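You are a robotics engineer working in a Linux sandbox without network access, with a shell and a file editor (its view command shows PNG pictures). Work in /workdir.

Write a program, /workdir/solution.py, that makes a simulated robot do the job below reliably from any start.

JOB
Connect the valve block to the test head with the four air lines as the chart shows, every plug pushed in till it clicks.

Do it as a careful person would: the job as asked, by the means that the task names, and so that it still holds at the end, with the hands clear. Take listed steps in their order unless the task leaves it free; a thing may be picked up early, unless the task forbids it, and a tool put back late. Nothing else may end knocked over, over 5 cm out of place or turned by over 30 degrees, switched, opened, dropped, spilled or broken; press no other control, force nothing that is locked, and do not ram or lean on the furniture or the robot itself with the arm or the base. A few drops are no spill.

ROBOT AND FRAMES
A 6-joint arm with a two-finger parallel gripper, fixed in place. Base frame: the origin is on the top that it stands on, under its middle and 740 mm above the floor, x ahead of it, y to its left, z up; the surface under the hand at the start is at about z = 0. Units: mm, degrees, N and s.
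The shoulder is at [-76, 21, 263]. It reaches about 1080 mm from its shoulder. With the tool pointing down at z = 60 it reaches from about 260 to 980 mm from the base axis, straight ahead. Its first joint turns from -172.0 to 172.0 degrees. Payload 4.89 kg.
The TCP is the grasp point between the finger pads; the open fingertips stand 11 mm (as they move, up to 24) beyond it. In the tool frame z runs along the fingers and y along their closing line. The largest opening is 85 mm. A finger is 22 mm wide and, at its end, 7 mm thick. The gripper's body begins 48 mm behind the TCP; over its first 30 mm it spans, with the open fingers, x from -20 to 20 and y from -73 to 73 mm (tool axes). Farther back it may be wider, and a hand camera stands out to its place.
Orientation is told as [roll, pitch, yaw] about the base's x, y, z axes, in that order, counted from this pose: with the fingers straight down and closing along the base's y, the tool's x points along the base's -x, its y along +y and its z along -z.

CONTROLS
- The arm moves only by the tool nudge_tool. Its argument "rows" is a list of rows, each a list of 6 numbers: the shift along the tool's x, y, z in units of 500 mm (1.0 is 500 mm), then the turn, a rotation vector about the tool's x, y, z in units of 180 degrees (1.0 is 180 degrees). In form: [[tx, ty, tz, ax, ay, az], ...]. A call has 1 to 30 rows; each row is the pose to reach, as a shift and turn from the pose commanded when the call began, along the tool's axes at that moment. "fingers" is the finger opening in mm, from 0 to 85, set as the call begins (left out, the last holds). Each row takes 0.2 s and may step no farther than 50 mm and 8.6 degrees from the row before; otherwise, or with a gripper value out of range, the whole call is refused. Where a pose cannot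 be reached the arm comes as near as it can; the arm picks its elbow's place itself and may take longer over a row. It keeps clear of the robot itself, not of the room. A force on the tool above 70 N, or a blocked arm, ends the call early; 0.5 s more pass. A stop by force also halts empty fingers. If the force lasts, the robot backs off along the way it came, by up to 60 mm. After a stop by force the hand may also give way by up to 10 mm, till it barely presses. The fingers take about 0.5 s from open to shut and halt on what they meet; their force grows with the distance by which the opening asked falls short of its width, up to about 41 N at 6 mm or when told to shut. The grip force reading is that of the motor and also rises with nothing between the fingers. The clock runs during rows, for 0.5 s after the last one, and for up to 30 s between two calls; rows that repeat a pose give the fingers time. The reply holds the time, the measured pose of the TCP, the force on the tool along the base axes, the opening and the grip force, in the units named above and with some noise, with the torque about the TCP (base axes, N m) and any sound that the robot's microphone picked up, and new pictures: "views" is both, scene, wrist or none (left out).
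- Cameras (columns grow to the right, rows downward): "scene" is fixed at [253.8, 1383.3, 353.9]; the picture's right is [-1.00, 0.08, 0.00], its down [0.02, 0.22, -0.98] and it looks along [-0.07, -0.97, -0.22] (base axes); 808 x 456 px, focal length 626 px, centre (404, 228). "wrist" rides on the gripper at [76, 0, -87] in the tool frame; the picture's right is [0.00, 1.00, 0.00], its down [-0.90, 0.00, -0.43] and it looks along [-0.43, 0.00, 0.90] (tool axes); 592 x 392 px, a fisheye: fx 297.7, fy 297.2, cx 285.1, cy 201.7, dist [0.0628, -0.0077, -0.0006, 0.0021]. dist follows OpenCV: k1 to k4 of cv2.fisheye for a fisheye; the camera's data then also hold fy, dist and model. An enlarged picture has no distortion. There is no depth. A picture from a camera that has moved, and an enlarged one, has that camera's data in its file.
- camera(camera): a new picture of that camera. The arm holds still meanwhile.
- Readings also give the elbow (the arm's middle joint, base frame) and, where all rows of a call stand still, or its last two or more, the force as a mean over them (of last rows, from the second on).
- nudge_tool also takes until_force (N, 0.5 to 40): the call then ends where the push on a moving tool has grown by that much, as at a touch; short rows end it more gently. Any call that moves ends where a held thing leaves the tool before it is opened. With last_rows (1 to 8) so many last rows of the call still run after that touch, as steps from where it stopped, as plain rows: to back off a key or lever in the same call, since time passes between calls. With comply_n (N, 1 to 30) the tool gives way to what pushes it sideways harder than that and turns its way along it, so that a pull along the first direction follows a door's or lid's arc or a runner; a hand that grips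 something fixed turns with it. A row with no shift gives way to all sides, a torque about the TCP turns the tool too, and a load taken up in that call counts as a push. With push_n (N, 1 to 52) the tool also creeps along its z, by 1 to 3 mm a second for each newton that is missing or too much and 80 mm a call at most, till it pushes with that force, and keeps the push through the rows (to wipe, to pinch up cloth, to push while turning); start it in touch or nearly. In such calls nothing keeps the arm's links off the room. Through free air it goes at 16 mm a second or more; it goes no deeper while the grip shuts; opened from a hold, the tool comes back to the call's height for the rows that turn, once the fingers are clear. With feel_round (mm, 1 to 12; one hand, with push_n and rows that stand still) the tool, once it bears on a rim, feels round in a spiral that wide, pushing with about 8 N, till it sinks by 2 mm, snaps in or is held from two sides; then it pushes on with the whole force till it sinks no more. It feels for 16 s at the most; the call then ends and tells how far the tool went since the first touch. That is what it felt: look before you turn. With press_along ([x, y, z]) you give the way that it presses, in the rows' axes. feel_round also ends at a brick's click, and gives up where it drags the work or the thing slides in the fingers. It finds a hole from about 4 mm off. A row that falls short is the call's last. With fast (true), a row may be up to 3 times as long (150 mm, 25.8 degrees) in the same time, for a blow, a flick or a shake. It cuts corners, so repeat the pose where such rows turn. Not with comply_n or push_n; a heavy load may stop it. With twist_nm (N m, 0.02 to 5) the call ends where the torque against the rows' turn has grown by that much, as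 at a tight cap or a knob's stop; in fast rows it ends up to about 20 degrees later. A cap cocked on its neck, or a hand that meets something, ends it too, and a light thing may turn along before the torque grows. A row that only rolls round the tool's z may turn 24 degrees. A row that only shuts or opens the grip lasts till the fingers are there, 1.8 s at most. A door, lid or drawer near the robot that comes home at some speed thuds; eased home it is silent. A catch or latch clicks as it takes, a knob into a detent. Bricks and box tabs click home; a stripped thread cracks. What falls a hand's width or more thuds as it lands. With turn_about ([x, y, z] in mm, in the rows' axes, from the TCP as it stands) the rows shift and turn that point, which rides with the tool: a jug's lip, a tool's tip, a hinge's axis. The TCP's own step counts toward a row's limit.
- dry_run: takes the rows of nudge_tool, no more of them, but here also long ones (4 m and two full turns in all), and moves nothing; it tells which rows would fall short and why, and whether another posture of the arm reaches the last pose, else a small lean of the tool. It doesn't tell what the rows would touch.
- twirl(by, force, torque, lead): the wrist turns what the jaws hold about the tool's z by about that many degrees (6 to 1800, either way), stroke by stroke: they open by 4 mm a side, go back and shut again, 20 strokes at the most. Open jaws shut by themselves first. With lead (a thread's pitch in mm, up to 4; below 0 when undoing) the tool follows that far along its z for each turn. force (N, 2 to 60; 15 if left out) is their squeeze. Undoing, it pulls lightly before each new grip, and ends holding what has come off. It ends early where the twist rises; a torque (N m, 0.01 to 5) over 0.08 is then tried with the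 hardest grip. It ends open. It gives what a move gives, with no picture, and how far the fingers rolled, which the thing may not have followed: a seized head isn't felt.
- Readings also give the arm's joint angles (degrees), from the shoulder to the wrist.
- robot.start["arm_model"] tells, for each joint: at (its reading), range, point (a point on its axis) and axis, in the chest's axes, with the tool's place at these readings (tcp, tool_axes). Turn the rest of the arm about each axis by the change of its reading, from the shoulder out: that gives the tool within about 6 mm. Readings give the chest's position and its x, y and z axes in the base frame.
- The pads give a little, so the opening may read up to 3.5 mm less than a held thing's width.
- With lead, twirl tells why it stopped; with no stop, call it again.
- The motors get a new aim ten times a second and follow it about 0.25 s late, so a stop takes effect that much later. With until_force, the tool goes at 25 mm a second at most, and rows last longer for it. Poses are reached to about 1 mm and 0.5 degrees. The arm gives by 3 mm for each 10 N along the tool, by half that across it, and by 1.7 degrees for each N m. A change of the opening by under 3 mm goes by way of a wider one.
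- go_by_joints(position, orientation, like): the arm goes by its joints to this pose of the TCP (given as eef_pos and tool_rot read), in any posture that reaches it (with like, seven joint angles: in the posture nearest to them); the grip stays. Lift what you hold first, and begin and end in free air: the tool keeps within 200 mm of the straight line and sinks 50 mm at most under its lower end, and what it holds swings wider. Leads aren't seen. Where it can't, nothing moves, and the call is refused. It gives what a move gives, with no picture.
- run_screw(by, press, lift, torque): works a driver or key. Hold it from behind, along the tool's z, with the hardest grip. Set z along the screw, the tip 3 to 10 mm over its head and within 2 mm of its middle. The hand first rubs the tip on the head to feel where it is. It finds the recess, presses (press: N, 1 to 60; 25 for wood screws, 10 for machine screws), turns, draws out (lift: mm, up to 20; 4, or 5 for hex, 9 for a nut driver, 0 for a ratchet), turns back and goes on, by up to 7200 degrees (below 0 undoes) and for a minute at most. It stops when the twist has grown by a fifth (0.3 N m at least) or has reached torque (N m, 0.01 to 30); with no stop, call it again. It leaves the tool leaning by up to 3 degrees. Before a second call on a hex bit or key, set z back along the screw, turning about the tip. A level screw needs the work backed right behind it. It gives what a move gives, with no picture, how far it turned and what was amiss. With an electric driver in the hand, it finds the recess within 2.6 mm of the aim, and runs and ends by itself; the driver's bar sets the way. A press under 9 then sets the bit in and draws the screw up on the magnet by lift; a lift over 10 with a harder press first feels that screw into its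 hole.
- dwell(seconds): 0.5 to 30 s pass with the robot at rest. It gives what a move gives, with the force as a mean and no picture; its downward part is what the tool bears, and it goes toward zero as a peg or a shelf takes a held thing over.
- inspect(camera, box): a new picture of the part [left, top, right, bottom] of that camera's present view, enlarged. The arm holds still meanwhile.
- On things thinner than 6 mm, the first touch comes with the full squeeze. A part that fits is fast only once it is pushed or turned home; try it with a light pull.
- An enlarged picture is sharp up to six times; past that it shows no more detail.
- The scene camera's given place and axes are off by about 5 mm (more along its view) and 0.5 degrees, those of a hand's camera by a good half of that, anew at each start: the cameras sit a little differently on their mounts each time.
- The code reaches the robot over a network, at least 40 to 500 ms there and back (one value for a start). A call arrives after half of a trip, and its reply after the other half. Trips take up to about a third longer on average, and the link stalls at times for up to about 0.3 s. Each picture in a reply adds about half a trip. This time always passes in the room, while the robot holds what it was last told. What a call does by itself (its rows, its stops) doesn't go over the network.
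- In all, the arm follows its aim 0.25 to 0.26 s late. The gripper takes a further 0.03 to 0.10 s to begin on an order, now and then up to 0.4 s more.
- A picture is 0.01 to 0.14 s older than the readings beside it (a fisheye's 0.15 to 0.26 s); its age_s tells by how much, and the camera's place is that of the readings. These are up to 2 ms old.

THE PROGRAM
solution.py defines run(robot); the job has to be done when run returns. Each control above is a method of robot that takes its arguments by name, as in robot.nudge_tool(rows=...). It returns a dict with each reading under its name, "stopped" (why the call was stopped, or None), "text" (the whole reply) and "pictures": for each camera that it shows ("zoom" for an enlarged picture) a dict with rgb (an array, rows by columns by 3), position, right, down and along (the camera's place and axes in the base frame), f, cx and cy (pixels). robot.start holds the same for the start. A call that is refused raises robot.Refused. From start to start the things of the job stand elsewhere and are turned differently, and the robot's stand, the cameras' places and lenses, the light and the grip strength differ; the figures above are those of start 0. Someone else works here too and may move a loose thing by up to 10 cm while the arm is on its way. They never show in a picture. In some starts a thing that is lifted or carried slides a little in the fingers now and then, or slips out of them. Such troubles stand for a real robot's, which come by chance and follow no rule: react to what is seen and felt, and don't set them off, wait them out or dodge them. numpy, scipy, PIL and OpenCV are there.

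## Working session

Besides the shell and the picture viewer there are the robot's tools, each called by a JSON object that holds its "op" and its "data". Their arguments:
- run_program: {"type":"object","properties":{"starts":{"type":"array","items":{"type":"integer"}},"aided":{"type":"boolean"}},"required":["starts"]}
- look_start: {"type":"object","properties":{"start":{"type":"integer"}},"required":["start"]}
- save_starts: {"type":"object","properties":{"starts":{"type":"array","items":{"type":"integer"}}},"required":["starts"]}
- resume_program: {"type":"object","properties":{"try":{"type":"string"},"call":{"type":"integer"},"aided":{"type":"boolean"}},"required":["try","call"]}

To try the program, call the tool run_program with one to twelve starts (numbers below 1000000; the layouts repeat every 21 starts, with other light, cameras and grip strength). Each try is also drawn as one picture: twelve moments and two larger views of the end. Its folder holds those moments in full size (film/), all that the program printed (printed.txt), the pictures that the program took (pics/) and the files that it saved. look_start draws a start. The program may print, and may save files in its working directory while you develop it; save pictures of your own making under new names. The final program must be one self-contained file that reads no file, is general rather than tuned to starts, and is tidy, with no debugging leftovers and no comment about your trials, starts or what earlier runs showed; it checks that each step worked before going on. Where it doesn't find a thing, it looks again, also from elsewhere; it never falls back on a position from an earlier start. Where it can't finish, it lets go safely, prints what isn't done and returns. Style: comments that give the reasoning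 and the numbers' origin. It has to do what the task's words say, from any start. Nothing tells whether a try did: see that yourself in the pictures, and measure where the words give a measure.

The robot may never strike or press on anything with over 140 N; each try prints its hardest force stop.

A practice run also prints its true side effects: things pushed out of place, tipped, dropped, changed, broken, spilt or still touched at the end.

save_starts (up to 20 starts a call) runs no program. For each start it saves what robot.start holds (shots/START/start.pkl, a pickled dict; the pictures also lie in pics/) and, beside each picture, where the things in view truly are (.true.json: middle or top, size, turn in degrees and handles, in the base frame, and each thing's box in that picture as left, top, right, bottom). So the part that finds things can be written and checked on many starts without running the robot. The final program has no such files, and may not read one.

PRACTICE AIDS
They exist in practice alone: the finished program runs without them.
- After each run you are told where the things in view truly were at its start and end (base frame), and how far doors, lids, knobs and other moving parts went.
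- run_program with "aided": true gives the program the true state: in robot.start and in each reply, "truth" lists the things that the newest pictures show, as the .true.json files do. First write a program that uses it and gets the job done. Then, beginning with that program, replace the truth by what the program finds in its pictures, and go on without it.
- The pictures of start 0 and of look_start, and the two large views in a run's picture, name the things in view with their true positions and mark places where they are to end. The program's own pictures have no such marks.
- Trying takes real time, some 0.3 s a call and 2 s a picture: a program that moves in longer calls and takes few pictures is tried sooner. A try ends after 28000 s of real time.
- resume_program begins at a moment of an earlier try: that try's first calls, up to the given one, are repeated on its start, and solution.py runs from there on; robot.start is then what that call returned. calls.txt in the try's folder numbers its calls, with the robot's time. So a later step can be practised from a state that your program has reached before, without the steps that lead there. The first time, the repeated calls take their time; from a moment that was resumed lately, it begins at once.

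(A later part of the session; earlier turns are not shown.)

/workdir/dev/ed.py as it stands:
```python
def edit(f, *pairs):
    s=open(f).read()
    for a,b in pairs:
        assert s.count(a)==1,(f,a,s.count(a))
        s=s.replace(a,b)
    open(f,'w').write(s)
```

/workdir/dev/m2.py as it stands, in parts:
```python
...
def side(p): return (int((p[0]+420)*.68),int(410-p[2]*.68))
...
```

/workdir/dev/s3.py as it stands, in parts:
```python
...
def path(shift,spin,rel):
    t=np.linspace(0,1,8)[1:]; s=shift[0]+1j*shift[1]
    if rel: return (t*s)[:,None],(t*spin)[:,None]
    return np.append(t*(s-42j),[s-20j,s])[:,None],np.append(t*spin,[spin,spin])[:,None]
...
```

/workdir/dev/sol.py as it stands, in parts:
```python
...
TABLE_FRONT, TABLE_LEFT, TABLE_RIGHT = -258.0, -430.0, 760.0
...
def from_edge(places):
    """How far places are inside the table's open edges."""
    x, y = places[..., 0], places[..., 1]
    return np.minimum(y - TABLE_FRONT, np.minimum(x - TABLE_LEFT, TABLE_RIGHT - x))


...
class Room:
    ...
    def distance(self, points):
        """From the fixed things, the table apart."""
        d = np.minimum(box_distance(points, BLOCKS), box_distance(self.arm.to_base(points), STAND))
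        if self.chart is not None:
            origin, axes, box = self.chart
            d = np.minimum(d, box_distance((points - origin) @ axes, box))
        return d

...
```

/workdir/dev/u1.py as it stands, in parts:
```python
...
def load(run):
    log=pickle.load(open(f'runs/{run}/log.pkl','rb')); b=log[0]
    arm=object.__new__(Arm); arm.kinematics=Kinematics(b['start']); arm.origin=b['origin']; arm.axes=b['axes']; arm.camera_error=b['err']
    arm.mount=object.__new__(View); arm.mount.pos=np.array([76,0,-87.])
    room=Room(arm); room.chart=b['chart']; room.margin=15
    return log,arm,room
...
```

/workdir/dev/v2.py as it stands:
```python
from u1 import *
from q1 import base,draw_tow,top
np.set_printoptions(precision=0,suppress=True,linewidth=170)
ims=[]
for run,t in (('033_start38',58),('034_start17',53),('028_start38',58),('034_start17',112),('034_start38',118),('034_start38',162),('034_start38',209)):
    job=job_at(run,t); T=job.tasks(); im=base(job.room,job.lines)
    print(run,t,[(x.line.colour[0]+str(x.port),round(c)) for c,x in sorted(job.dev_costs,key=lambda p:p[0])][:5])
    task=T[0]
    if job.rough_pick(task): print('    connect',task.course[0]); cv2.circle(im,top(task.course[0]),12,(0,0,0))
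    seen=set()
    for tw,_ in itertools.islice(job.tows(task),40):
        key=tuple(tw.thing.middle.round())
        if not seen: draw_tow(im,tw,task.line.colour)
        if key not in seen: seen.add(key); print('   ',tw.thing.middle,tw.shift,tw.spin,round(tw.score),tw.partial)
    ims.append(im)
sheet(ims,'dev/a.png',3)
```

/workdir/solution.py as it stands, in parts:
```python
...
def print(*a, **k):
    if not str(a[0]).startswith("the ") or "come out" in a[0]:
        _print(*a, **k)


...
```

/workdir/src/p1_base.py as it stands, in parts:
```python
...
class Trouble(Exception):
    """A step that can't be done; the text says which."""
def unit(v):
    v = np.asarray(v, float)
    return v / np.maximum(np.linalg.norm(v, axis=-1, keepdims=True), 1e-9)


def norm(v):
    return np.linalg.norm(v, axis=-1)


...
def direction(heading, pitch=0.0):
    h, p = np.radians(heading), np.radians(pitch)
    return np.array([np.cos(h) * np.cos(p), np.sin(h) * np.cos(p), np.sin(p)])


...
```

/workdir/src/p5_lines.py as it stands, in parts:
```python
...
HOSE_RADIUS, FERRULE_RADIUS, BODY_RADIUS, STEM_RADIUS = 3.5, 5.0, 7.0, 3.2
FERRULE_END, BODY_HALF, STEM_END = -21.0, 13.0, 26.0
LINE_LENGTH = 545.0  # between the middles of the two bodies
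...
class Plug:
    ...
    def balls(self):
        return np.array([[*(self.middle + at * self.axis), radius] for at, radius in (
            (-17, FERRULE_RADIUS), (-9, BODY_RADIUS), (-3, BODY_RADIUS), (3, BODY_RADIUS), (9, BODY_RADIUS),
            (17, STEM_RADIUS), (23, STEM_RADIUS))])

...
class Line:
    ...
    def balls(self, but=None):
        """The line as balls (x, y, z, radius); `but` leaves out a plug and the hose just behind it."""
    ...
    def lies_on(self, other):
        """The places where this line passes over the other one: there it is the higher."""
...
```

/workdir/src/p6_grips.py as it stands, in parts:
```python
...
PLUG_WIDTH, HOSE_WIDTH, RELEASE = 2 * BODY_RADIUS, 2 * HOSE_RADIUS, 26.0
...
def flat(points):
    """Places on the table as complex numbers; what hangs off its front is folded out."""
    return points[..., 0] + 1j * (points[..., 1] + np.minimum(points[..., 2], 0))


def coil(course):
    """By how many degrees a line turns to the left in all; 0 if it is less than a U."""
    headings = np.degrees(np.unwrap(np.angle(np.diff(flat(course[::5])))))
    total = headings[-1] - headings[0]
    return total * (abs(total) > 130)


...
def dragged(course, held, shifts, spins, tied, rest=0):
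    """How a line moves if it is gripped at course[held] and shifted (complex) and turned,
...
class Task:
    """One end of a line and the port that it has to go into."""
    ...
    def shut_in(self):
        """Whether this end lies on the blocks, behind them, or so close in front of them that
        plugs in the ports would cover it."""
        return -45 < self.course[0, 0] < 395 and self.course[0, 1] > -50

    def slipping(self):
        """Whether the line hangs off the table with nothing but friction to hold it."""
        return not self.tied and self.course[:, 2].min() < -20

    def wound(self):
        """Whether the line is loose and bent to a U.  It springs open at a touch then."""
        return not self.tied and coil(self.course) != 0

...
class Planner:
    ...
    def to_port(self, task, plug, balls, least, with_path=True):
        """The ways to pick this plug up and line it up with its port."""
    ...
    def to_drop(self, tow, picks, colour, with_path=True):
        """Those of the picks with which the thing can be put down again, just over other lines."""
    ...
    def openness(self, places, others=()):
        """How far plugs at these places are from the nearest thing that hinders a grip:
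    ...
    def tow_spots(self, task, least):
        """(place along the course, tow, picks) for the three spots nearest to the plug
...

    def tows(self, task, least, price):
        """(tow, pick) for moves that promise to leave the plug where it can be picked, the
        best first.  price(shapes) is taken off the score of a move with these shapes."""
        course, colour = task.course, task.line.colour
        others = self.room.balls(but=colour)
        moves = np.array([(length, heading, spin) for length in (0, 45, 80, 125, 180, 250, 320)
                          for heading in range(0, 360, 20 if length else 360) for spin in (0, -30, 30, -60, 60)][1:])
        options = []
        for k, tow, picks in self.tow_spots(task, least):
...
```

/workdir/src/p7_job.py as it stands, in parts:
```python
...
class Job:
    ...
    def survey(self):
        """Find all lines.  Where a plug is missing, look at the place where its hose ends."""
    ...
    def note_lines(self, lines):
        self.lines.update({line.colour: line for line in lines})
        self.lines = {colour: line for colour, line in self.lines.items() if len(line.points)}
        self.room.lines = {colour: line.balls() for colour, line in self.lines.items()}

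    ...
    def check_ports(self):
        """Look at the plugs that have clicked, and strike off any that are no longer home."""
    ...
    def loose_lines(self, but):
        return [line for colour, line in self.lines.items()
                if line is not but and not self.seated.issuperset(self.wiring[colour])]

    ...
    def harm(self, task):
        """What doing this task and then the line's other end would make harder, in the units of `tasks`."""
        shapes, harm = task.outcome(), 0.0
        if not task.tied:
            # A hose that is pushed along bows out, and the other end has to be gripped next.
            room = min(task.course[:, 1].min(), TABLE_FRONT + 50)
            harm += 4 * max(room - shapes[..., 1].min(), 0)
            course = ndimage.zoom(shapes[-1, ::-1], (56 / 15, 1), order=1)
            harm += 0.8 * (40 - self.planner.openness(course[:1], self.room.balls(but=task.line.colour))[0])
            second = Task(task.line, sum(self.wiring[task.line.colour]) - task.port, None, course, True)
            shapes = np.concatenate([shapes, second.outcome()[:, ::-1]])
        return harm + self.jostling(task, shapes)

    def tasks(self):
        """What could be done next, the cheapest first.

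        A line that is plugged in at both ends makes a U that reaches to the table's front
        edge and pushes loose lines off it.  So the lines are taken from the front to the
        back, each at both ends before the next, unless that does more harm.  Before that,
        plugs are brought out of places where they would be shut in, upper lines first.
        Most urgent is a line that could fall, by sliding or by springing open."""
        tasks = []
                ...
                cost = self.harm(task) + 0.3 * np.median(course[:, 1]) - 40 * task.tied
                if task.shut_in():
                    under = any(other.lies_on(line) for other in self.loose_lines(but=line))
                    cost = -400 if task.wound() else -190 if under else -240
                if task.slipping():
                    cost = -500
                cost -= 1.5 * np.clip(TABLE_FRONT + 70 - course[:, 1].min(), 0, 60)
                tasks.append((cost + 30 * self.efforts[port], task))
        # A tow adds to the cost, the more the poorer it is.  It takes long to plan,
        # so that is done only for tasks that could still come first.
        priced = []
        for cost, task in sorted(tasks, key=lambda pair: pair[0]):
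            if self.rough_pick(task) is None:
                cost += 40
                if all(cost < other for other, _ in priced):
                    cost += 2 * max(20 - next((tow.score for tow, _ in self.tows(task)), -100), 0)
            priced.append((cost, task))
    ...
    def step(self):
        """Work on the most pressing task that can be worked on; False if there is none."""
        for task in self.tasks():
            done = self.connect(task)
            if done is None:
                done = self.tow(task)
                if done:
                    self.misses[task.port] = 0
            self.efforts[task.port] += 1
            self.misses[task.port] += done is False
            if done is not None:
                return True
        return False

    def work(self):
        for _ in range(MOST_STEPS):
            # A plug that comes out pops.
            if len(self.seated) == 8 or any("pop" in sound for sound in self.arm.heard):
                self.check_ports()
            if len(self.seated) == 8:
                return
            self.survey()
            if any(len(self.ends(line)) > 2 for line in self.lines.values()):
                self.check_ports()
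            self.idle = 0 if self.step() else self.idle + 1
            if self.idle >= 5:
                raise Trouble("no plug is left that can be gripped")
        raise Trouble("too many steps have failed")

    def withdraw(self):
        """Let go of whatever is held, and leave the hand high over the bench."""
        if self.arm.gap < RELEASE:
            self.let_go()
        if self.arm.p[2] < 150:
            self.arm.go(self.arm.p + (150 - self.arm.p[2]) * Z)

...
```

{"op": "run_program", "data": {"starts": [2117,69,2137,2103,2120,31]}}

```text
start 2117: the program ran to its end; ended at 25 s after 23 calls; force stops 0; side effects: none; picture: runs/043_start2117/film.png
truly, at the start (base frame, mm): blue air line middle [520.0, 344.0, 4.0]; blue air plug middle [795.0, 338.0, 7.0], turned 93.0 degrees; blue air plug middle [246.0, 337.0, 7.0], turned 96.0 degrees; yellow air line middle [676.0, 357.0, 27.0]; yellow air plug middle [925.0, 444.0, 7.0], turned -86.0 degrees; yellow air plug middle [496.0, 176.0, 74.0], turned -162.0 degrees; green air line middle [515.0, 282.0, 4.0]; green air plug middle [791.0, 271.0, 7.0], turned 80.0 degrees; green air plug middle [239.0, 293.0, 7.0], turned 84.0 degrees; red air line middle [468.0, 307.0, 35.0]; red air plug middle [370.0, 243.0, 13.0], turned 130.0 degrees; red air plug middle [300.0, 403.0, 8.0], turned -110.0 degrees
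truly, at the end (base frame, mm): blue air line middle [520.0, 344.0, 4.0]; blue air plug middle [795.0, 338.0, 7.0], turned 93.0 degrees; blue air plug middle [246.0, 337.0, 7.0], turned 96.0 degrees; yellow air line middle [676.0, 357.0, 27.0]; yellow air plug middle [925.0, 444.0, 7.0], turned -86.0 degrees; yellow air plug middle [496.0, 176.0, 74.0], turned -162.0 degrees; green air line middle [515.0, 282.0, 4.0]; green air plug middle [791.0, 271.0, 7.0], turned 80.0 degrees; green air plug middle [239.0, 293.0, 7.0], turned 84.0 degrees; red air line middle [468.0, 307.0, 35.0]; red air plug middle [370.0, 243.0, 13.0], turned 130.0 degrees; red air plug middle [300.0, 403.0, 8.0], turned -110.0 degrees; air line chart middle [909.0, 9.0, 133.0], turned -153.0 degrees
scan scene (275 336 383) False
scan wrist (458 597 388) True
rough [672.8 231.2  36.7 179.6] t 3.2
bench [674.9 235.    0. ] -179.93 [ 1.19  0.81 -3.69  0.    0.32 -0.27] {'r': (3, 5), 'g': (2, 7), 'y': (1, 4), 'b': (0, 6)}
stopped: too many steps have failed

start 69: the program ran to its end; ended at 33 s after 23 calls; force stops 0; side effects: none; picture: runs/043_start69/film.png
truly, at the start (base frame, mm): blue air line middle [353.0, -385.0, 36.0]; blue air plug middle [198.0, -572.0, 96.0], turned -66.0 degrees; blue air plug middle [402.0, -125.0, 7.0], turned 174.0 degrees; yellow air line middle [496.0, -506.0, 4.0]; yellow air plug middle [511.0, -782.0, 7.0], turned -169.0 degrees; yellow air plug middle [481.0, -230.0, 7.0], turned 1.0 degrees; green air line middle [320.0, -395.0, 4.0]; green air plug middle [350.0, -670.0, 7.0], turned -4.0 degrees; green air plug middle [291.0, -120.0, 7.0], turned 2.0 degrees; red air line middle [376.0, -513.0, 4.0]; red air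 plug middle [424.0, -785.0, 7.0], turned 4.0 degrees; red air plug middle [329.0, -241.0, 7.0], turned -168.0 degrees; air line chart middle [83.0, -814.0, 133.0], turned 118.0 degrees
truly, at the end (base frame, mm): blue air line middle [353.0, -385.0, 36.0]; blue air plug middle [198.0, -572.0, 96.0], turned -66.0 degrees; blue air plug middle [402.0, -125.0, 7.0], turned 174.0 degrees; yellow air line middle [496.0, -506.0, 4.0]; yellow air plug middle [511.0, -782.0, 7.0], turned -169.0 degrees; yellow air plug middle [481.0, -230.0, 7.0], turned 1.0 degrees; green air line middle [320.0, -395.0, 4.0]; green air plug middle [350.0, -670.0, 7.0], turned -4.0 degrees; green air plug middle [291.0, -120.0, 7.0], turned 2.0 degrees; red air line middle [376.0, -513.0, 4.0]; red air plug middle [424.0, -785.0, 7.0], turned 4.0 degrees; red air plug middle [329.0, -241.0, 7.0], turned -168.0 degrees; air line chart middle [83.0, -814.0, 133.0], turned 118.0 degrees
scan scene (287 -505 298) False
scan wrist (640 -320 386) True
rough [ 287.2 -576.2   35.9   90.3] t 5.6
bench [ 285.2 -575.4    0. ] 90.05 [-2.23  0.89 -3.18 -0.23 -0.02  0.13] {'r': (3, 5), 'g': (2, 7), 'y': (1, 4), 'b': (0, 6)}
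stopped: too many steps have failed

start 2137: the program ran to its end; ended at 42 s after 39 calls; force stops 0; side effects: none; picture: runs/043_start2137/film.png
truly, at the start (base frame, mm): blue air line middle [452.0, -563.0, 4.0]; blue air plug middle [402.0, -835.0, 7.0], turned -19.0 degrees; blue air plug middle [519.0, -295.0, 7.0], turned -21.0 degrees; yellow air line middle [422.0, -415.0, 4.0]; yellow air plug middle [407.0, -691.0, 7.0], turned -6.0 degrees; yellow air plug middle [435.0, -138.0, 7.0], turned -7.0 degrees; green air line middle [313.0, -610.0, 4.0]; green air plug middle [273.0, -884.0, 7.0], turned -17.0 degrees; green air plug middle [353.0, -336.0, 7.0], turned -11.0 degrees; red air line middle [480.0, -538.0, 8.0]; red air plug middle [507.0, -814.0, 7.0], turned 3.0 degrees; red air plug middle [442.0, -263.0, 7.0], turned -175.0 degrees
truly, at the end (base frame, mm): blue air line middle [452.0, -563.0, 4.0]; blue air plug middle [402.0, -835.0, 7.0], turned -19.0 degrees; blue air plug middle [519.0, -295.0, 7.0], turned -21.0 degrees; yellow air line middle [422.0, -415.0, 4.0]; yellow air plug middle [407.0, -691.0, 7.0], turned -6.0 degrees; yellow air plug middle [435.0, -138.0, 7.0], turned -7.0 degrees; green air line middle [313.0, -610.0, 4.0]; green air plug middle [273.0, -884.0, 7.0], turned -17.0 degrees; green air plug middle [353.0, -336.0, 7.0], turned -11.0 degrees; red air line middle [480.0, -538.0, 8.0]; red air plug middle [507.0, -814.0, 7.0], turned 3.0 degrees; red air plug middle [442.0, -263.0, 7.0], turned -175.0 degrees; air line chart middle [63.0, -884.0, 133.0], turned 108.0 degrees
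scan scene (279 -379 355) False
scan wrist (176 -645 387) False
scan wrist (460 -483 387) True
rough [ 284.9 -673.3   43.9   89.7] t 20.0
bench [ 284.6 -675.     0. ] 89.94 [ 1.48  0.66  4.    0.16 -0.05 -0.16] {'r': (3, 5), 'g': (2, 7), 'y': (1, 4), 'b': (0, 6)}
stopped: too many steps have failed

start 2103: the program ran to its end; ended at 46 s after 39 calls; force stops 0; side effects: none; picture: runs/043_start2103/film.png
truly, at the start (base frame, mm): blue air line middle [444.0, -397.0, 4.0]; blue air plug middle [676.0, -548.0, 7.0], turned -128.0 degrees; blue air plug middle [215.0, -242.0, 7.0], turned -117.0 degrees; yellow air line middle [370.0, -245.0, 4.0]; yellow air plug middle [565.0, -441.0, 7.0], turned -127.0 degrees; yellow air plug middle [174.0, -49.0, 7.0], turned 43.0 degrees; green air line middle [284.0, -422.0, 4.0]; green air plug middle [488.0, -608.0, 7.0], turned 39.0 degrees; green air plug middle [80.0, -235.0, 7.0], turned 44.0 degrees; red air line middle [376.0, -356.0, 5.0]; red air plug middle [567.0, -556.0, 7.0], turned 44.0 degrees; red air plug middle [196.0, -145.0, 7.0], turned -142.0 degrees
truly, at the end (base frame, mm): blue air line middle [444.0, -397.0, 4.0]; blue air plug middle [676.0, -548.0, 7.0], turned -128.0 degrees; blue air plug middle [215.0, -242.0, 7.0], turned -117.0 degrees; yellow air line middle [370.0, -245.0, 4.0]; yellow air plug middle [565.0, -441.0, 7.0], turned -127.0 degrees; yellow air plug middle [174.0, -49.0, 7.0], turned 43.0 degrees; green air line middle [284.0, -422.0, 4.0]; green air plug middle [488.0, -608.0, 7.0], turned 39.0 degrees; green air plug middle [80.0, -235.0, 7.0], turned 44.0 degrees; red air line middle [376.0, -356.0, 5.0]; red air plug middle [567.0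, -556.0, 7.0], turned 44.0 degrees; red air plug middle [196.0, -145.0, 7.0], turned -142.0 degrees; air line chart middle [418.0, -867.0, 133.0], turned 162.0 degrees
scan scene (152 -459 371) False
scan wrist (513 -590 387) False
scan wrist (427 -273 386) True
rough [ 399.5 -557.6   39.6  135. ] t 21.9
bench [ 397.  -558.8    0. ] 135.18 [-0.67  0.79  1.2  -0.06 -0.07 -0.12] {'r': (3, 5), 'g': (2, 7), 'y': (1, 4), 'b': (0, 6)}
stopped: too many steps have failed

start 2120: the program ran to its end; ended at 47 s after 39 calls; force stops 0; side effects: none; picture: runs/043_start2120/film.png
truly, at the start (base frame, mm): blue air line middle [598.0, 192.0, 6.0]; blue air plug middle [868.0, 248.0, 8.0], turned 115.0 degrees; blue air plug middle [326.0, 144.0, 8.0], turned -97.0 degrees; yellow air line middle [589.0, 351.0, 4.0]; yellow air plug middle [865.0, 365.0, 7.0], turned -80.0 degrees; yellow air plug middle [312.0, 338.0, 7.0], turned 91.0 degrees; green air line middle [590.0, 219.0, 5.0]; green air plug middle [859.0, 175.0, 7.0], turned -107.0 degrees; green air plug middle [328.0, 176.0, 7.0], turned 115.0 degrees; red air line middle [516.0, 203.0, 5.0]; red air plug middle [786.0, 148.0, 7.0], turned 80.0 degrees; red air plug middle [245.0, 244.0, 7.0], turned -93.0 degrees
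truly, at the end (base frame, mm): blue air line middle [598.0, 192.0, 6.0]; blue air plug middle [868.0, 248.0, 8.0], turned 115.0 degrees; blue air plug middle [326.0, 144.0, 8.0], turned -97.0 degrees; yellow air line middle [589.0, 351.0, 4.0]; yellow air plug middle [865.0, 365.0, 7.0], turned -80.0 degrees; yellow air plug middle [312.0, 338.0, 7.0], turned 91.0 degrees; green air line middle [590.0, 219.0, 5.0]; green air plug middle [859.0, 175.0, 7.0], turned -107.0 degrees; green air plug middle [328.0, 176.0, 7.0], turned 115.0 degrees; red air line middle [516.0, 203.0, 5.0]; red air plug middle [786.0, 148.0, 7.0], turned 80.0 degrees; red air plug middle [245.0, 244.0, 7.0], turned -93.0 degrees; air line chart middle [965.0, -70.0, 133.0], turned -151.0 degrees
scan scene (495 310 309) False
scan wrist (784 204 374) False
scan wrist (611 400 385) True
rough [ 721.3  134.8   46.1 -179.9] t 23.7
bench [726.  135.8   0. ] -179.86 [ 0.83 -1.48  4.17  0.21  0.35  0.02] {'r': (3, 5), 'g': (2, 7), 'y': (1, 4), 'b': (0, 6)}
stopped: too many steps have failed

start 31: the program ran to its end; ended at 64 s after 55 calls; force stops 0; side effects: none; picture: runs/043_start31/film.png
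truly, at the start (base frame, mm): blue air line middle [389.0, -511.0, 4.0]; blue air plug middle [386.0, -787.0, 7.0], turned -4.0 degrees; blue air plug middle [392.0, -234.0, 7.0], turned -2.0 degrees; yellow air line middle [462.0, -412.0, 4.0]; yellow air plug middle [484.0, -687.0, 7.0], turned 3.0 degrees; yellow air plug middle [417.0, -141.0, 7.0], turned 13.0 degrees; green air line middle [356.0, -492.0, 4.0]; green air plug middle [350.0, -769.0, 7.0], turned -10.0 degrees; green air plug middle [362.0, -216.0, 7.0], turned -5.0 degrees; red air line middle [458.0, -465.0, 5.0]; red air plug middle [420.0, -734.0, 7.0], turned 179.0 degrees; red air plug middle [564.0, -214.0, -8.0], turned 39.0 degrees
truly, at the end (base frame, mm): blue air line middle [389.0, -511.0, 4.0]; blue air plug middle [386.0, -787.0, 7.0], turned -4.0 degrees; blue air plug middle [392.0, -234.0, 7.0], turned -2.0 degrees; yellow air line middle [462.0, -412.0, 4.0]; yellow air plug middle [484.0, -687.0, 7.0], turned 3.0 degrees; yellow air plug middle [417.0, -141.0, 7.0], turned 13.0 degrees; green air line middle [356.0, -492.0, 4.0]; green air plug middle [350.0, -769.0, 7.0], turned -10.0 degrees; green air plug middle [362.0, -216.0, 7.0], turned -5.0 degrees; red air line middle [458.0, -465.0, 5.0]; red air plug middle [420.0, -734.0, 7.0], turned 179.0 degrees; red air plug middle [564.0, -214.0, -8.0], turned 39.0 degrees; air line chart middle [66.0, -915.0, 133.0], turned 119.0 degrees
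scan scene (551 134 446) False
scan wrist (266 -718 383) False
scan wrist (435 -457 389) True
rough [ 280.6 -675.5   40.4   90. ] t 44.1
bench [ 284.2 -674.9    0. ] 89.99 [-1.75  0.43 -0.78  0.12  0.18  0.06] {'r': (3, 5), 'g': (2, 7), 'y': (1, 4), 'b': (0, 6)}
stopped: too many steps have failed
```

```bash
cd /workdir && python - <<'E'
import pickle,glob
for run in ('033_start38','028_start38'):
    print(run,[(round(e['t']),len(e['lines']['yellow'][0]) if 'yellow' in e['lines'] else None) for e in pickle.load(open(f'runs/{run}/log.pkl','rb')) if e['kind']=='survey'])
n=sorted((len(d[0]),f,c) for f in glob.glob('runs/0[23][3-9]_*/log.pkl') if 'start38' not in f for e in pickle.load(open(f,'rb')) if e['kind']=='survey' for c,d in e['lines'].items()); print(n[:4])
E
cat > dev/e1.py <<'E'
import sys,re; sys.path.insert(0,'dev')
from ed import edit
s=open('src/p6_grips.py').read()
i=s.index('    def tows(self, task, least, price):')
s=s[:i]+'''    def tow_gain(self, task, tow, after, others):
        """The worth of each of these shapes that a tow may leave the line in."""
        if task.wound() and tow.width == PLUG_WIDTH:  # it is enough to draw its ends apart
            span = np.minimum(norm(after[:, -1] - after[:, 0]), 0.8 * LINE_LENGTH)
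            return 0.5 * (span - norm(task.course[-1] - task.course[0]))
        # A free plug is best; a free piece of hose near it at least allows a better tow.
        return (self.openness(after, others) - np.append(0, 30 + 4 * np.arange(14))).max(1)

    def tow_risk(self, task, held, goals, shapes, others):
        """What may go wrong as task.course[held] is taken to each of the goals, in the
        units of `tow_gain`; `shapes` are the line's on the way."""
        course, after = task.course, shapes[-1]
        # A line that falls off the table is lost.  The farther a part moves, the less
        # certain is where it ends.
        edge = from_edge(shapes[-3:]).min(0) - 10 - 0.25 * np.abs(flat(after) - flat(shapes[0]))
        risk = 0.2 * np.maximum(25 - edge, 0).sum(1)
        inside = self.room.distance(shapes[::2, :, :-2]) < -2  # a hose that is bent round a block may snag
        risk += 10 * (inside.any(0) & ~inside[0]).sum(1)
        if course[0, 1] < 0:  # a stem that is driven against a block's face sticks there
            tips = shapes[:, :, 0] + STEM_END * unit(shapes[:, :, 0] - shapes[:, :, 1])
            risk += 2 * np.maximum(-self.room.distance(tips + 10 * Z) - 5, 0).max(0)
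        if not task.tied:  # the other plug has to be gripped too
            risk += 0.4 * np.maximum(self.openness(course[-1]) - self.openness(after[:, -1]), 0)
        if held > 8 and len(others):  # a plug that trails over the table catches on hoses
            risk += 3 * (cKDTree(others[:, :2]).query(shapes[1:, :, 0, :2])[0] < 15).sum(0)
        hanging = np.flatnonzero((course[:held + 1, 2] < -8) & (course[0, 2] < -30))
        if len(hanging):  # only the length that is pulled in over the edge comes up
            risk += np.maximum(10 * held + 30 - norm(goals - course[hanging[-1]]), 0)
        return risk

    def tows(self, task, least, price):
        """(tow, pick) for moves that promise to leave the plug where it can be picked, the
        best first.  price(shapes) is taken off the score of a move with these shapes."""
        course, colour = task.course, task.line.colour
        others = self.room.balls(but=colour)
        moves = np.array([(length, heading, spin) for length in (0, 45, 80, 125, 180, 250, 320)
                          for heading in range(0, 360, 20 if length else 360) for spin in (0, -30, 30, -60, 60)][1:])
        options = []
        for k, tow, picks in self.tow_spots(task, least):
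            shifts = np.array([length * direction(heading) for length, heading, _ in moves])
            goals = (tow.thing.middle + shifts) * (1, 1, 0) + BODY_RADIUS * Z
            foremost = np.clip(course[k, 1], TABLE_FRONT + 30, TABLE_FRONT + 70)
            fine = (self.openness(goals) > -10) & (goals[:, 1] > foremost)
            if task.tied:  # the plug and the bend behind it take up some of the length
                fine &= norm(goals - course[-1] + 50 * Y) < LINE_LENGTH - 10 * k - 85
            if not fine.any():
                continue
            shifts, spins = shifts[fine], moves[fine, 2]
            t = np.linspace(0, 1, 8)[1:, None]
            shapes = dragged(course, k, t * (shifts @ (1, 1j, 0)), t * spins, task.tied, 2)
            score = self.tow_gain(task, tow, shapes[-1], others) - self.tow_risk(task, k, goals[fine], shapes, others)
            score -= 0.4 * k + 0.05 * norm(shifts) + 0.1 * np.abs(spins)  # small moves from near by are surer
            options += [(dataclasses.replace(tow, shift=shifts[j], spin=spins[j], score=score[j] - price(shapes[:, j])),
                         picks, shapes[-1, j]) for j in np.argsort(-score)[:25]]
        while options:
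            tow, picks, after = options.pop(np.argmax([option[0].score for option in options]))
            plug = Plug(after[0], unit(after[0] - after[1]))
            if tow.partial or task.wound() or any(self.to_port(task, plug, others, 1.0, False)):
                for pick in itertools.islice(self.to_drop(tow, picks, colour, False), 1):
                    tow.after, tow.sure = after, not tow.partial  # DEV
                    yield tow, pick
            else:
                options.append((dataclasses.replace(tow, score=tow.score - 25, partial=True), picks, after))
'''
open('src/p6_grips.py','w').write(s)
s=open('src/p7_job.py').read()
i=s.index('    def tasks(self):'); j=s.index('        # A tow adds to the cost')
s=s[:i]+'''    def tasks_of(self, line):
        """The line's loose ends, each with its port.  The left end goes to the valve block;
        of a line that is bent to a U, the end that is on the left once the U faces the ports."""
        ports = [port for port in self.wiring[line.colour] if port not in self.seated]
        ends = self.ends(line)[:2]
        course = line.course(*(place for place, _ in ends))
        sides = [(ends[1][1] if len(ends) == 2 else None, course[::-1]), (ends[0][1], course)][:len(ports)]
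        sides.sort(key=lambda side: (coil(side[1]) < 0, 2 * side[1][0, 0] - side[1][5, 0]))
        return [Task(line, port, *side, len(ports) == 1) for port, side in zip(ports, sides)]

    def cost(self, task):
        """The lower, the sooner.  A plug that needs a tow first costs about 50 more.

        A line that is plugged in at both ends makes a U that reaches to the table's front
        edge and pushes loose lines off it.  So the lines are taken from the front to the
        back, each at both ends before the next, unless that does more harm.  Before that,
        plugs are brought out of places where they would be shut in, upper lines first.
        Most urgent is a line that could fall, by sliding or by springing open."""
        if task.slipping():
            cost = -500
        elif task.shut_in():
            under = any(other.lies_on(task.line) for other in self.loose_lines(but=task.line))
            cost = -400 if task.wound() else -190 if under else -240
        else:
            cost = self.harm(task) + 0.3 * np.median(task.course[:, 1]) - 40 * task.tied
        near_edge = np.clip(TABLE_FRONT + 70 - task.course[:, 1].min(), 0, 60)
        return cost - 1.5 * near_edge + 30 * self.efforts[task.port]

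    def tasks(self):
        """What could be done next, the cheapest first."""
        tasks = [(self.cost(task), task) for line in self.lines.values() for task in self.tasks_of(line)]
'''+s[j:]
open('src/p7_job.py','w').write(s)
edit('src/p7_job.py',
('in the units of `tasks`."""','in the units of `cost`."""'),
('''        self.lines.update({line.colour: line for line in lines})
        self.lines = {colour: line for colour, line in self.lines.items() if len(line.points)}
''','''        """A whole line has some 200 points; a few come from other colours blending where they cross."""
        self.lines.update({line.colour: line for line in lines})
        self.lines = {colour: line for colour, line in self.lines.items() if len(line.points) > 30}
'''),
('''        """Work on the most pressing task that can be worked on; False if there is none."""
''','''        """Look, and work on the most pressing task that can be worked on; False if there is none."""
        self.survey()
        if any(len(self.ends(line)) > 2 for line in self.lines.values()):
            self.check_ports()
'''),
('''            self.survey()
            if any(len(self.ends(line)) > 2 for line in self.lines.values()):
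                self.check_ports()
            self.idle = 0 if self.step() else self.idle + 1
            if self.idle >= 5:
                raise Trouble("no plug is left that can be gripped")
''','''            try:
                self.idle = 0 if self.step() else self.idle + 1
            except (self.arm.robot.Refused, ValueError, IndexError) as error:  # or pictures that make no sense
                print(f"a step has been given up: {error}")
                self.withdraw()
                self.idle += 1
            if self.idle >= 5:
                raise Trouble("no plug is left that can be seen and gripped")
'''))
E
python dev/e1.py && python dev/v2.py | head -5 && sed -n '/def step/,/def withdraw/p' src/p7_job.py
```

```text
033_start38 [(58, 422), (130, 447), (233, 430), (285, 279), (362, None), (434, None), (510, None), (590, None), (682, 17), (770, 14), (860, 26), (951, 68), (974, 54), (1063, 76), (1154, 93), (1282, 69), (1359, 71), (1408, 60), (1451, 63), (1471, 58), (1574, 67)]
028_start38 [(58, 418), (155, 444), (237, 419), (296, 471), (355, 489), (426, 494), (504, 268), (560, 215), (638, 16), (692, 18), (743, 14), (775, None), (835, 16), (871, None), (896, 40), (916, 17), (959, 43), (1004, 18), (1029, 42), (1054, 14)]
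[(303, 'runs/025_start25/log.pkl', 'green'), (310, 'runs/036_start80/log.pkl', 'blue'), (316, 'runs/033_start36/log.pkl', 'red'), (317, 'runs/028_start29/log.pkl', 'green')]
033_start38 58 [('r3', -351), ('y4', -229), ('b6', 139), ('r5', 147), ('b0', 160)]
    [ 373. -167.    7.] [320.   0.   0.] -30 15 False
    [131. -84.  29.] [-23. -39.   0.] 0 -41 False
034_start17 53 [('r3', -348), ('y4', -229), ('r5', 147), ('b0', 153), ('b6', 157)]
    [ 373. -167.    7.] [320.   0.   0.] -30 14 False
    def step(self):
        """Look, and work on the most pressing task that can be worked on; False if there is none."""
        self.survey()
        if any(len(self.ends(line)) > 2 for line in self.lines.values()):
            self.check_ports()
        for task in self.tasks():
            done = self.connect(task)
            if done is None:
                done = self.tow(task)
                if done:
                    self.misses[task.port] = 0
            self.efforts[task.port] += 1
            self.misses[task.port] += done is False
            if done is not None:
                return True
        return False

    def work(self):
        for _ in range(MOST_STEPS):
            # A plug that comes out pops.
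            if len(self.seated) == 8 or any("pop" in sound for sound in self.arm.heard):
                self.check_ports()
            if len(self.seated) == 8:
                return
            try:
                self.idle = 0 if self.step() else self.idle + 1
            except (self.arm.robot.Refused, ValueError, IndexError) as error:  # or pictures that make no sense
                print(f"a step has been given up: {error}")
                self.withdraw()
                self.idle += 1
            if self.idle >= 5:
                raise Trouble("no plug is left that can be seen and gripped")
        raise Trouble("too many steps have failed")

    def withdraw(self):
```

```bash
cd /workdir && ls && wc -l src/*.py && cat dev/build.sh && cat src/p1_base.py
```

```text
bak
dev
pics
runs
shots
solution.py
src
start0
   415 src/p1_base.py
   153 src/p2_room.py
   230 src/p3_bench.py
   106 src/p4_chart.py
   310 src/p5_lines.py
   407 src/p6_grips.py
   428 src/p7_job.py
  2049 total
cd /workdir; cat src/p*.py dev/x_v2.py > solution.py; python -c "import ast;ast.parse(open('solution.py').read())"; date
"""Connect a valve block to a test head with four air lines, as a chart shows.

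The ports are found with the fixed camera and measured with the hand's camera,
the chart is read, and then one plug after the other is looked for, picked up,
measured in the fingers and pushed in till it clicks.  A plug that can't be
gripped where it lies is first brought into the open by its hose.

Units are mm, degrees and N.  Once the ports are known, all places are in the
bench frame: origin on the table under the leftmost port, x to the right along
the ports, y into the ports, z up.
"""
import dataclasses
import functools
import itertools

import cv2
import numpy as np
from scipy import ndimage
from scipy.optimize import least_squares, linear_sum_assignment
from scipy.sparse import coo_matrix
from scipy.sparse.csgraph import connected_components, dijkstra
from scipy.spatial import cKDTree
from scipy.spatial.transform import Rotation

X, Y, Z = np.eye(3)
TOOL_DOWN = np.diag([-1.0, 1.0, -1.0])  # the tool's axes at orientation [0, 0, 0]


class Trouble(Exception):
    """A step that can't be done; the text says which."""


def unit(v):
    v = np.asarray(v, float)
    return v / np.maximum(np.linalg.norm(v, axis=-1, keepdims=True), 1e-9)


def norm(v):
    return np.linalg.norm(v, axis=-1)


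def wrap(angle):
    return (angle + 180.0) % 360.0 - 180.0


def turn(axis, angle):
    return Rotation.from_rotvec(np.asarray(axis) * angle, degrees=True).as_matrix()


def turn_between(a, b):
    """The rotation vector (degrees, in a's axes) that takes orientation a to b."""
    return Rotation.from_matrix(a.T @ b).as_rotvec(degrees=True)


def direction(heading, pitch=0.0):
    h, p = np.radians(heading), np.radians(pitch)
    return np.array([np.cos(h) * np.cos(p), np.sin(h) * np.cos(p), np.sin(p)])


def heading_of(v):
    return np.degrees(np.arctan2(v[1], v[0]))


def pitch_of(v):
    return np.degrees(np.arctan2(v[2], np.hypot(v[0], v[1])))


def hand(heading, lean=0.0, roll=0.0):
    """Tool axes with the camera behind, looking toward `heading`; the fingers
    point `lean` degrees ahead of straight down."""
    angles = [heading, -lean, roll]
    return Rotation.from_euler("ZYX", angles, degrees=True).as_matrix() @ TOOL_DOWN


def hand_angles(R):
    heading, lean, roll = Rotation.from_matrix(R @ TOOL_DOWN).as_euler("ZYX", degrees=True)
    return np.array([heading, -lean, roll])


def spaced(poses, step, angle):
    """The same path with no step longer than `step` mm or `angle` degrees."""
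    path = [poses[0]]
    for k, (p1, R1) in enumerate(poses[1:], 2):
        p0, R0 = path[-1]
        w = turn_between(R0, R1)
        n = int(np.ceil(max(norm(p1 - p0) / step, norm(w) / angle) - 1e-3))
        n = max(n, int(k == len(poses) and len(path) == 1))
        path += [(p0 + (p1 - p0) * i / n, R0 @ turn(w, i / n)) for i in range(1, n + 1)]
    return path


# ---------------------------------------------------------------- pictures

class View:
    """A picture with its camera's place (pos) and axes (rows right, down, along)."""

    def __init__(self, picture):
        self.rgb = np.asarray(picture["rgb"])
        self.pos = np.array(picture["position"], float)
        self.axes = np.array([picture[k] for k in ("right", "down", "along")], float)
        self.f = np.array([picture["f"], picture.get("fy", picture["f"])], float)
        self.centre = np.array([picture["cx"], picture["cy"]], float) - 0.5
        self.dist = picture["dist"] if picture.get("model") == "fisheye" else None
        self.size = np.array(self.rgb.shape[1::-1])

    def moved(self, pos, axes):
        other = object.__new__(View)
        other.__dict__.update(self.__dict__, pos=pos, axes=axes)
        return other

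    def corrected(self, error):
        """With the mounting error (shift, rotation vector; camera axes) taken out."""
        return self.moved(self.pos + error[:3] @ self.axes, turn(error[3:], 1).T @ self.axes)

    def in_frame(self, origin, axes):
        return self.moved((self.pos - origin) @ axes, self.axes @ axes)

    def _stretch(self, t):
        k, t2 = self.dist, t * t
        return 1 + t2 * (k[0] + t2 * (k[1] + t2 * (k[2] + t2 * k[3])))

    def project(self, points):
        q = (np.asarray(points, float) - self.pos) @ self.axes.T
        if self.dist is None:
            scale = 1 / np.maximum(q[..., 2], 1e-3)
        else:
            r = np.hypot(q[..., 0], q[..., 1]) + 1e-9
            t = np.arctan2(r, q[..., 2])
            scale = t * self._stretch(np.minimum(t, 1.4)) / r
        return self.centre + self.f * q[..., :2] * scale[..., None]

    def rays(self, pixels):
        m = (np.asarray(pixels, float) - self.centre) / self.f
        if self.dist is None:
            return unit(np.concatenate([m, np.ones_like(m[..., :1])], -1)) @ self.axes
        r = norm(m)[..., None] + 1e-9
        t = r
        for _ in range(10):
            t = r / self._stretch(t)
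        return np.concatenate([m / r * np.sin(t), np.cos(t)], -1) @ self.axes

    def on_plane(self, pixels, offset, normal=Z):
        d = self.rays(pixels)
        return self.pos + d * ((offset - self.pos @ normal) / (d @ normal))[..., None]

    def inside(self, pixels, margin=0):
        return np.all((pixels >= margin) & (pixels <= self.size - 1 - margin), -1)

    def pixel_size(self, points):
        """The width (mm) that one pixel covers at these points."""
        return norm(np.asarray(points) - self.pos) / self.f[0]

    def patch(self, middle, across, up, half, step):
        """The picture's content on a plane, squared up; also each pixel's offsets."""
        a, b = np.meshgrid(np.arange(-half[0], half[0] + 1e-6, step),
                           -np.arange(-half[1], half[1] + 1e-6, step))
        uv = self.project(middle + a[..., None] * across + b[..., None] * up)
        uv = uv.astype(np.float32)
        image = cv2.remap(self.rgb, uv[..., 0], uv[..., 1], cv2.INTER_CUBIC)
        return image.astype(np.float32), a, b


def sample(image, pixels, order=1):
    coords = [pixels[..., 1].ravel(), pixels[..., 0].ravel()]
    values = ndimage.map_coordinates(image, coords, order=order, mode="nearest")
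    return values.reshape(pixels.shape[:-1])


# ---------------------------------------------------------------- the arm

class Kinematics:
    """Joint angles for a tool pose, in closed form, from the robot's own arm model.

    It keeps to the arm's usual posture: elbow up, wrist outward.
    """

    def __init__(self, start):
        model = start["arm_model"]
        at = np.array(model["point"], float) + start["chest position"]
        axis = np.array(model["axis"], float)
        tcp = np.array(model["tcp"], float) + start["chest position"]

        def flat(v):
            return norm(v - axis[1] * (v @ axis[1]))

        self.shoulder = np.array([at[0, 0], at[0, 1], at[1, 2]])
        self.upper, self.fore = flat(at[3] - at[1]), flat(at[4] - at[3])
        self.tool = (tcp - at[5]) @ axis[6]
        wrist = tcp - self.tool * axis[6]
        self.offset = (wrist - self.shoulder) @ axis[1]
        self.link = (at[5] - wrist) @ axis[5]
        self.limits = np.array(model["range"], float)
        self.chain = list(zip(at, axis, model["at"]))
        self.first_pose = tcp, np.array(model["tool_axes"], float).T

    def pose_at(self, joints):
        """The tool's pose at these joint readings."""
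        p, R = self.first_pose
        for (point, axis, first), angle in zip(self.chain[::-1], joints[::-1]):
            moved = turn(axis, angle - first)
            p, R = point + moved @ (p - point), moved @ R
        return p, R

    def solve(self, p, R):
        """The seven joint readings and points along the wrist's housings, or None."""
        wrist = p - self.tool * R[:, 2]
        d = wrist - self.shoulder
        r = np.hypot(d[0], d[1])
        if r < self.offset + 30:
            return None
        q1 = np.arctan2(d[1], d[0]) - np.arcsin(self.offset / r)
        out = np.array([np.cos(q1), np.sin(q1), 0.0])
        left = np.array([-out[1], out[0], 0.0])
        link = unit(np.cross(left, R[:, 2]))
        d = d + self.link * link
        span = np.hypot(d @ out, d[2])
        bend = (span ** 2 - self.upper ** 2 - self.fore ** 2) / (2 * self.upper * self.fore)
        if abs(bend) > 1:
            return None
        q4 = np.arccos(bend)
        q2 = np.arctan2(d @ out, d[2]) - np.arctan2(self.fore * np.sin(q4), self.upper + self.fore * bend)
        q5 = q2 + q4 - np.arctan2(link[2], -link @ out)
        q6 = np.arccos(np.clip(R[:, 2] @ left, -1, 1))
        q7 = np.arctan2(np.cross(link, R[:, 0]) @ R[:, 2], link @ R[:, 0])
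        q = np.degrees([q1, q2, 0.0, q4, q5, q6, q7])
        middle = self.limits.mean(1)
        joint = wrist + self.link * link
        elbow = self.shoulder + self.upper * (np.sin(q2) * out + np.cos(q2) * Z)
        end = joint - self.offset * left
        points = [wrist, joint, joint - 0.5 * self.offset * left, end, 0.7 * end + 0.3 * elbow]
        return middle + wrap(q - middle), np.array(points)


class Arm:
    """The robot, with poses and pictures told in the working frame."""

    def __init__(self, robot):
        self.robot = robot
        self.kinematics = Kinematics(robot.start)
        self.origin, self.axes = np.zeros(3), np.eye(3)
        self.camera_error = np.zeros(6)
        self.heard = []
        self.take(robot.start)
        self.picture = robot.start["pictures"]["wrist"]
        self.mount = View(self.picture).in_frame(self.p, self.R)  # the hand's camera in the tool's axes

    def take(self, reply):
        self.reply = reply
        base = Rotation.from_euler("xyz", reply["tool_rot"], degrees=True).as_matrix()
        self.p = (np.array(reply["eef_pos"]) - self.origin) @ self.axes
        self.R = self.axes.T @ base @ TOOL_DOWN
        self.force = np.array(reply.get("mean force", reply["ft_force"])) @ self.axes
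        self.gap = reply["finger_gap"]
        self.joints = np.array(reply["joint angles"])
        self.stopped = reply["stopped"] or next((key for key in reply if "out of reach" in key), None)
        if reply.get("heard"):
            self.heard.append(str(reply["heard"]))

    @property
    def pose(self):
        return self.p, self.R

    def set_frame(self, origin, axes):
        self.origin, self.axes = origin, axes
        self.take(dict(self.reply, heard=None))

    def to_base(self, p):
        return self.origin + np.asarray(p) @ self.axes.T

    def from_base(self, p):
        return (np.asarray(p) - self.origin) @ self.axes

    def solve(self, p, R):
        """Joint angles and wrist points of a pose that is clear of all joint stops."""
        found = self.kinematics.solve(self.to_base(p), self.axes @ R)
        if found is None:
            return None
        q, points = found
        # Margins: the model is good to about a degree; a straight elbow or
        # wrist makes the tool's motion jerky.
        margin = np.array([5, 5, 0, 6, 4, 5, 4])
        low, high = self.kinematics.limits.T
        if np.any(q < low + margin) or np.any(q > high - margin) or q[3] < 18 or not 20 < abs(q[5]) < 160:
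            return None
        if q[3] > np.interp(q[4], (50, 90, 110), (128, 146, 158)):  # the hand would meet the upper arm
            return None
        return q, self.from_base(points)

    def unfold(self):
        """Bring an arm that is in any other posture into the usual one.  It is stretched,
        which lifts the hand over the stand's post, stood upright, and only then swung round."""
        usual = self.kinematics.solve(self.to_base(self.p), self.axes @ self.R)
        if usual is not None and np.abs(usual[0] - self.joints).max() < 10:
            return
        first, lean, last = self.joints[0], np.clip(self.joints[1], -60, 60), self.joints[5:]
        for goal in ([first, lean, 0, 20, 100, *last], [first, 0, 0, 20, 100, *last],
                     [0, 0, 0, 20, 100, 90, 0], [0, 0, 0, 90, 90, 90, 0]):
            # In steps of 25 degrees the tool stays near enough to a straight line for the robot.
            for joints in np.linspace(self.joints, goal, int(np.abs(goal - self.joints).max() / 25) + 2)[1:]:
                p, R = self.kinematics.pose_at(joints)
                angles = Rotation.from_matrix(R @ TOOL_DOWN).as_euler("xyz", degrees=True).tolist()
                self.take(self.robot.go_by_joints(position=p.tolist(), orientation=angles, like=joints.tolist()))

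    def joints_allow(self, poses):
        """Whether all poses are in reach without a joint running over its stop."""
        last = None
        for pose in poses:
            found = self.solve(*pose)
            if found is None or (last is not None and np.abs(found[0] - last).max() > 90):
                return False
            last = found[0]
        return True

    def robot_allows(self, poses):
        """The robot's own check, which also knows where the arm would meet itself."""
        picks = np.unique(np.linspace(0, len(poses) - 1, 30).round().astype(int))
        reply = self.robot.dry_run(rows=self.rows([poses[k] for k in picks]))
        return "would fall short" not in reply["text"]

    def rows(self, poses):
        """The poses as the robot takes them.  A turn runs on past 180 degrees without a jump."""
        rows, last = [], np.zeros(3)
        for p, R in poses:
            w = turn_between(self.R, R)
            last = min(w, w - 360 * unit(w), key=lambda option: norm(option - last))
            rows.append([*((p - self.p) @ self.R / 500), *(last / 180)])
        return np.array(rows).tolist()

    def follow(self, poses, step=45.0, angle=8.0, hold=0, views="none", **options):
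        """Go through the poses; False if the robot ended the motion early.  The rows are
        reckoned from the measured pose, so each call makes good what the last one missed."""
        path = spaced([self.pose, *poses], step, angle)[1:]
        path += path[-1:] * hold
        while path:
            # A call starts from the pose reached, which may be a little off the path.
            path = spaced([self.pose, path[0]], 49.0, 8.5)[1:] + path[1:]
            count = next((k for k, (_, R) in enumerate(path[:30]) if norm(turn_between(self.R, R)) > 165), 30)
            part, path = path[:count], path[count:]
            self.take(self.robot.nudge_tool(rows=self.rows(part), views="none" if path else views, **options))
            if self.stopped:
                return False
        return True

    def go(self, p=None, R=None, **options):
        return self.follow([(self.p if p is None else p, self.R if R is None else R)], **options)

    def feel(self, poses, force, step):
        """Go through the poses till something pushes back this hard; False if it does.
        A jolt of the arm itself can set that stop off too, so the motion is taken up
        again for as long as it gains ground and nothing presses."""
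        path = spaced([self.pose, *poses], step, 8.0)[1:]
        for attempt in range(5):
            before, load = self.p, self.force
            if self.follow(path, step, until_force=force):
                return True
            if (attempt and norm(self.p - before) < 0.3 * step) or norm(self.force - load) > 0.6 * force:
                break
            off = [norm(p - self.p) + norm(turn_between(self.R, R)) for p, R in path]
            path = path[min(np.argmin(off) + 1, len(path) - 1):]
        return False

    def route(self, start, end, height, bulge=0.0, spin=None):
        """Poses from start to end by way of this height, round the robot's base.  The
        hand turns by `spin`, or else the way that keeps the last joint off its stop."""
        (p0, R0), (p1, R1) = start, end
        axis = self.from_base(self.kinematics.shoulder) * (1, 1, 0)
        a0 = hand_angles(R0)
        change = wrap(hand_angles(R1) - a0)
        ends = [self.kinematics.solve(self.to_base(p), self.axes @ R) for p, R in (start, end)]
        if spin is None and all(e is not None for e in ends):
            dq = ends[1][0] - ends[0][0]
            spin = dq[0] - dq[6]
        change[0] += 360 * np.round(((spin or 0) - change[0]) / 360)
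        r0, r1 = norm((p0 - axis)[:2]), norm((p1 - axis)[:2])
        b0, swing = heading_of(p0 - axis), wrap(heading_of(p1 - axis) - heading_of(p0 - axis))
        z0, z1 = max(p0[2], height), max(p1[2], height)
        n = int(max((norm(p1 - p0) + 2 * bulge) / 40, norm(change) / 7.5)) + 1
        across = [(axis + (r0 + (r1 - r0) * t + bulge * np.sin(np.pi * t)) * direction(b0 + swing * t)
                   + (z0 + (z1 - z0) * t) * Z, hand(*(a0 + change * t))) for t in np.linspace(0, 1, n + 1)]
        return spaced([start, *across, end], 45.0, 8.0)

    def camera_pose(self, place, heading, lean):
        """The tool pose that puts the hand's camera at this place."""
        R = hand(heading, lean)
        return np.asarray(place, float) - R @ self.mount.pos, R

    def raw_view(self, picture):
        """A fresh picture of the hand's camera in the base frame.  The camera's place is
        taken from the tool's, as its own reading is off from that by a mm or two."""
        view = View(picture)
        return view.moved(self.to_base(self.p + self.R @ self.mount.pos), view.axes)

    def rectified(self, view):
        """A raw view in the working frame, without the camera's mounting error."""
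        return view.corrected(self.camera_error).in_frame(self.origin, self.axes)

    def view(self, picture):
        return self.rectified(self.raw_view(picture))

    def look(self, poses=(), **options):
        """Go through the poses and take a picture.  The fisheye's pictures are up to
        0.26 s old and the arm settles late, hence two rows at rest."""
        if not self.follow(list(poses) or [self.pose], hold=2, views="wrist", **options):
            self.go(hold=2, views="wrist")
        self.picture = self.reply["pictures"]["wrist"]
        return self.view(self.picture)

    def zoom(self, camera, picture, pixels, margin, least):
        """An enlarged picture of the part of `picture` that holds these pixels."""
        size = np.array(picture["rgb"].shape[1::-1])
        low, high = pixels.min(0) - margin, pixels.max(0) + margin
        half = np.minimum(np.maximum(high - low, least), size) / 2
        middle = np.clip((low + high) / 2, half, size - half)
        box = [int(round(v)) for v in (*(middle - half), *(middle + half))]
        return self.robot.inspect(camera=camera, box=box)["pictures"]["zoom"]
```

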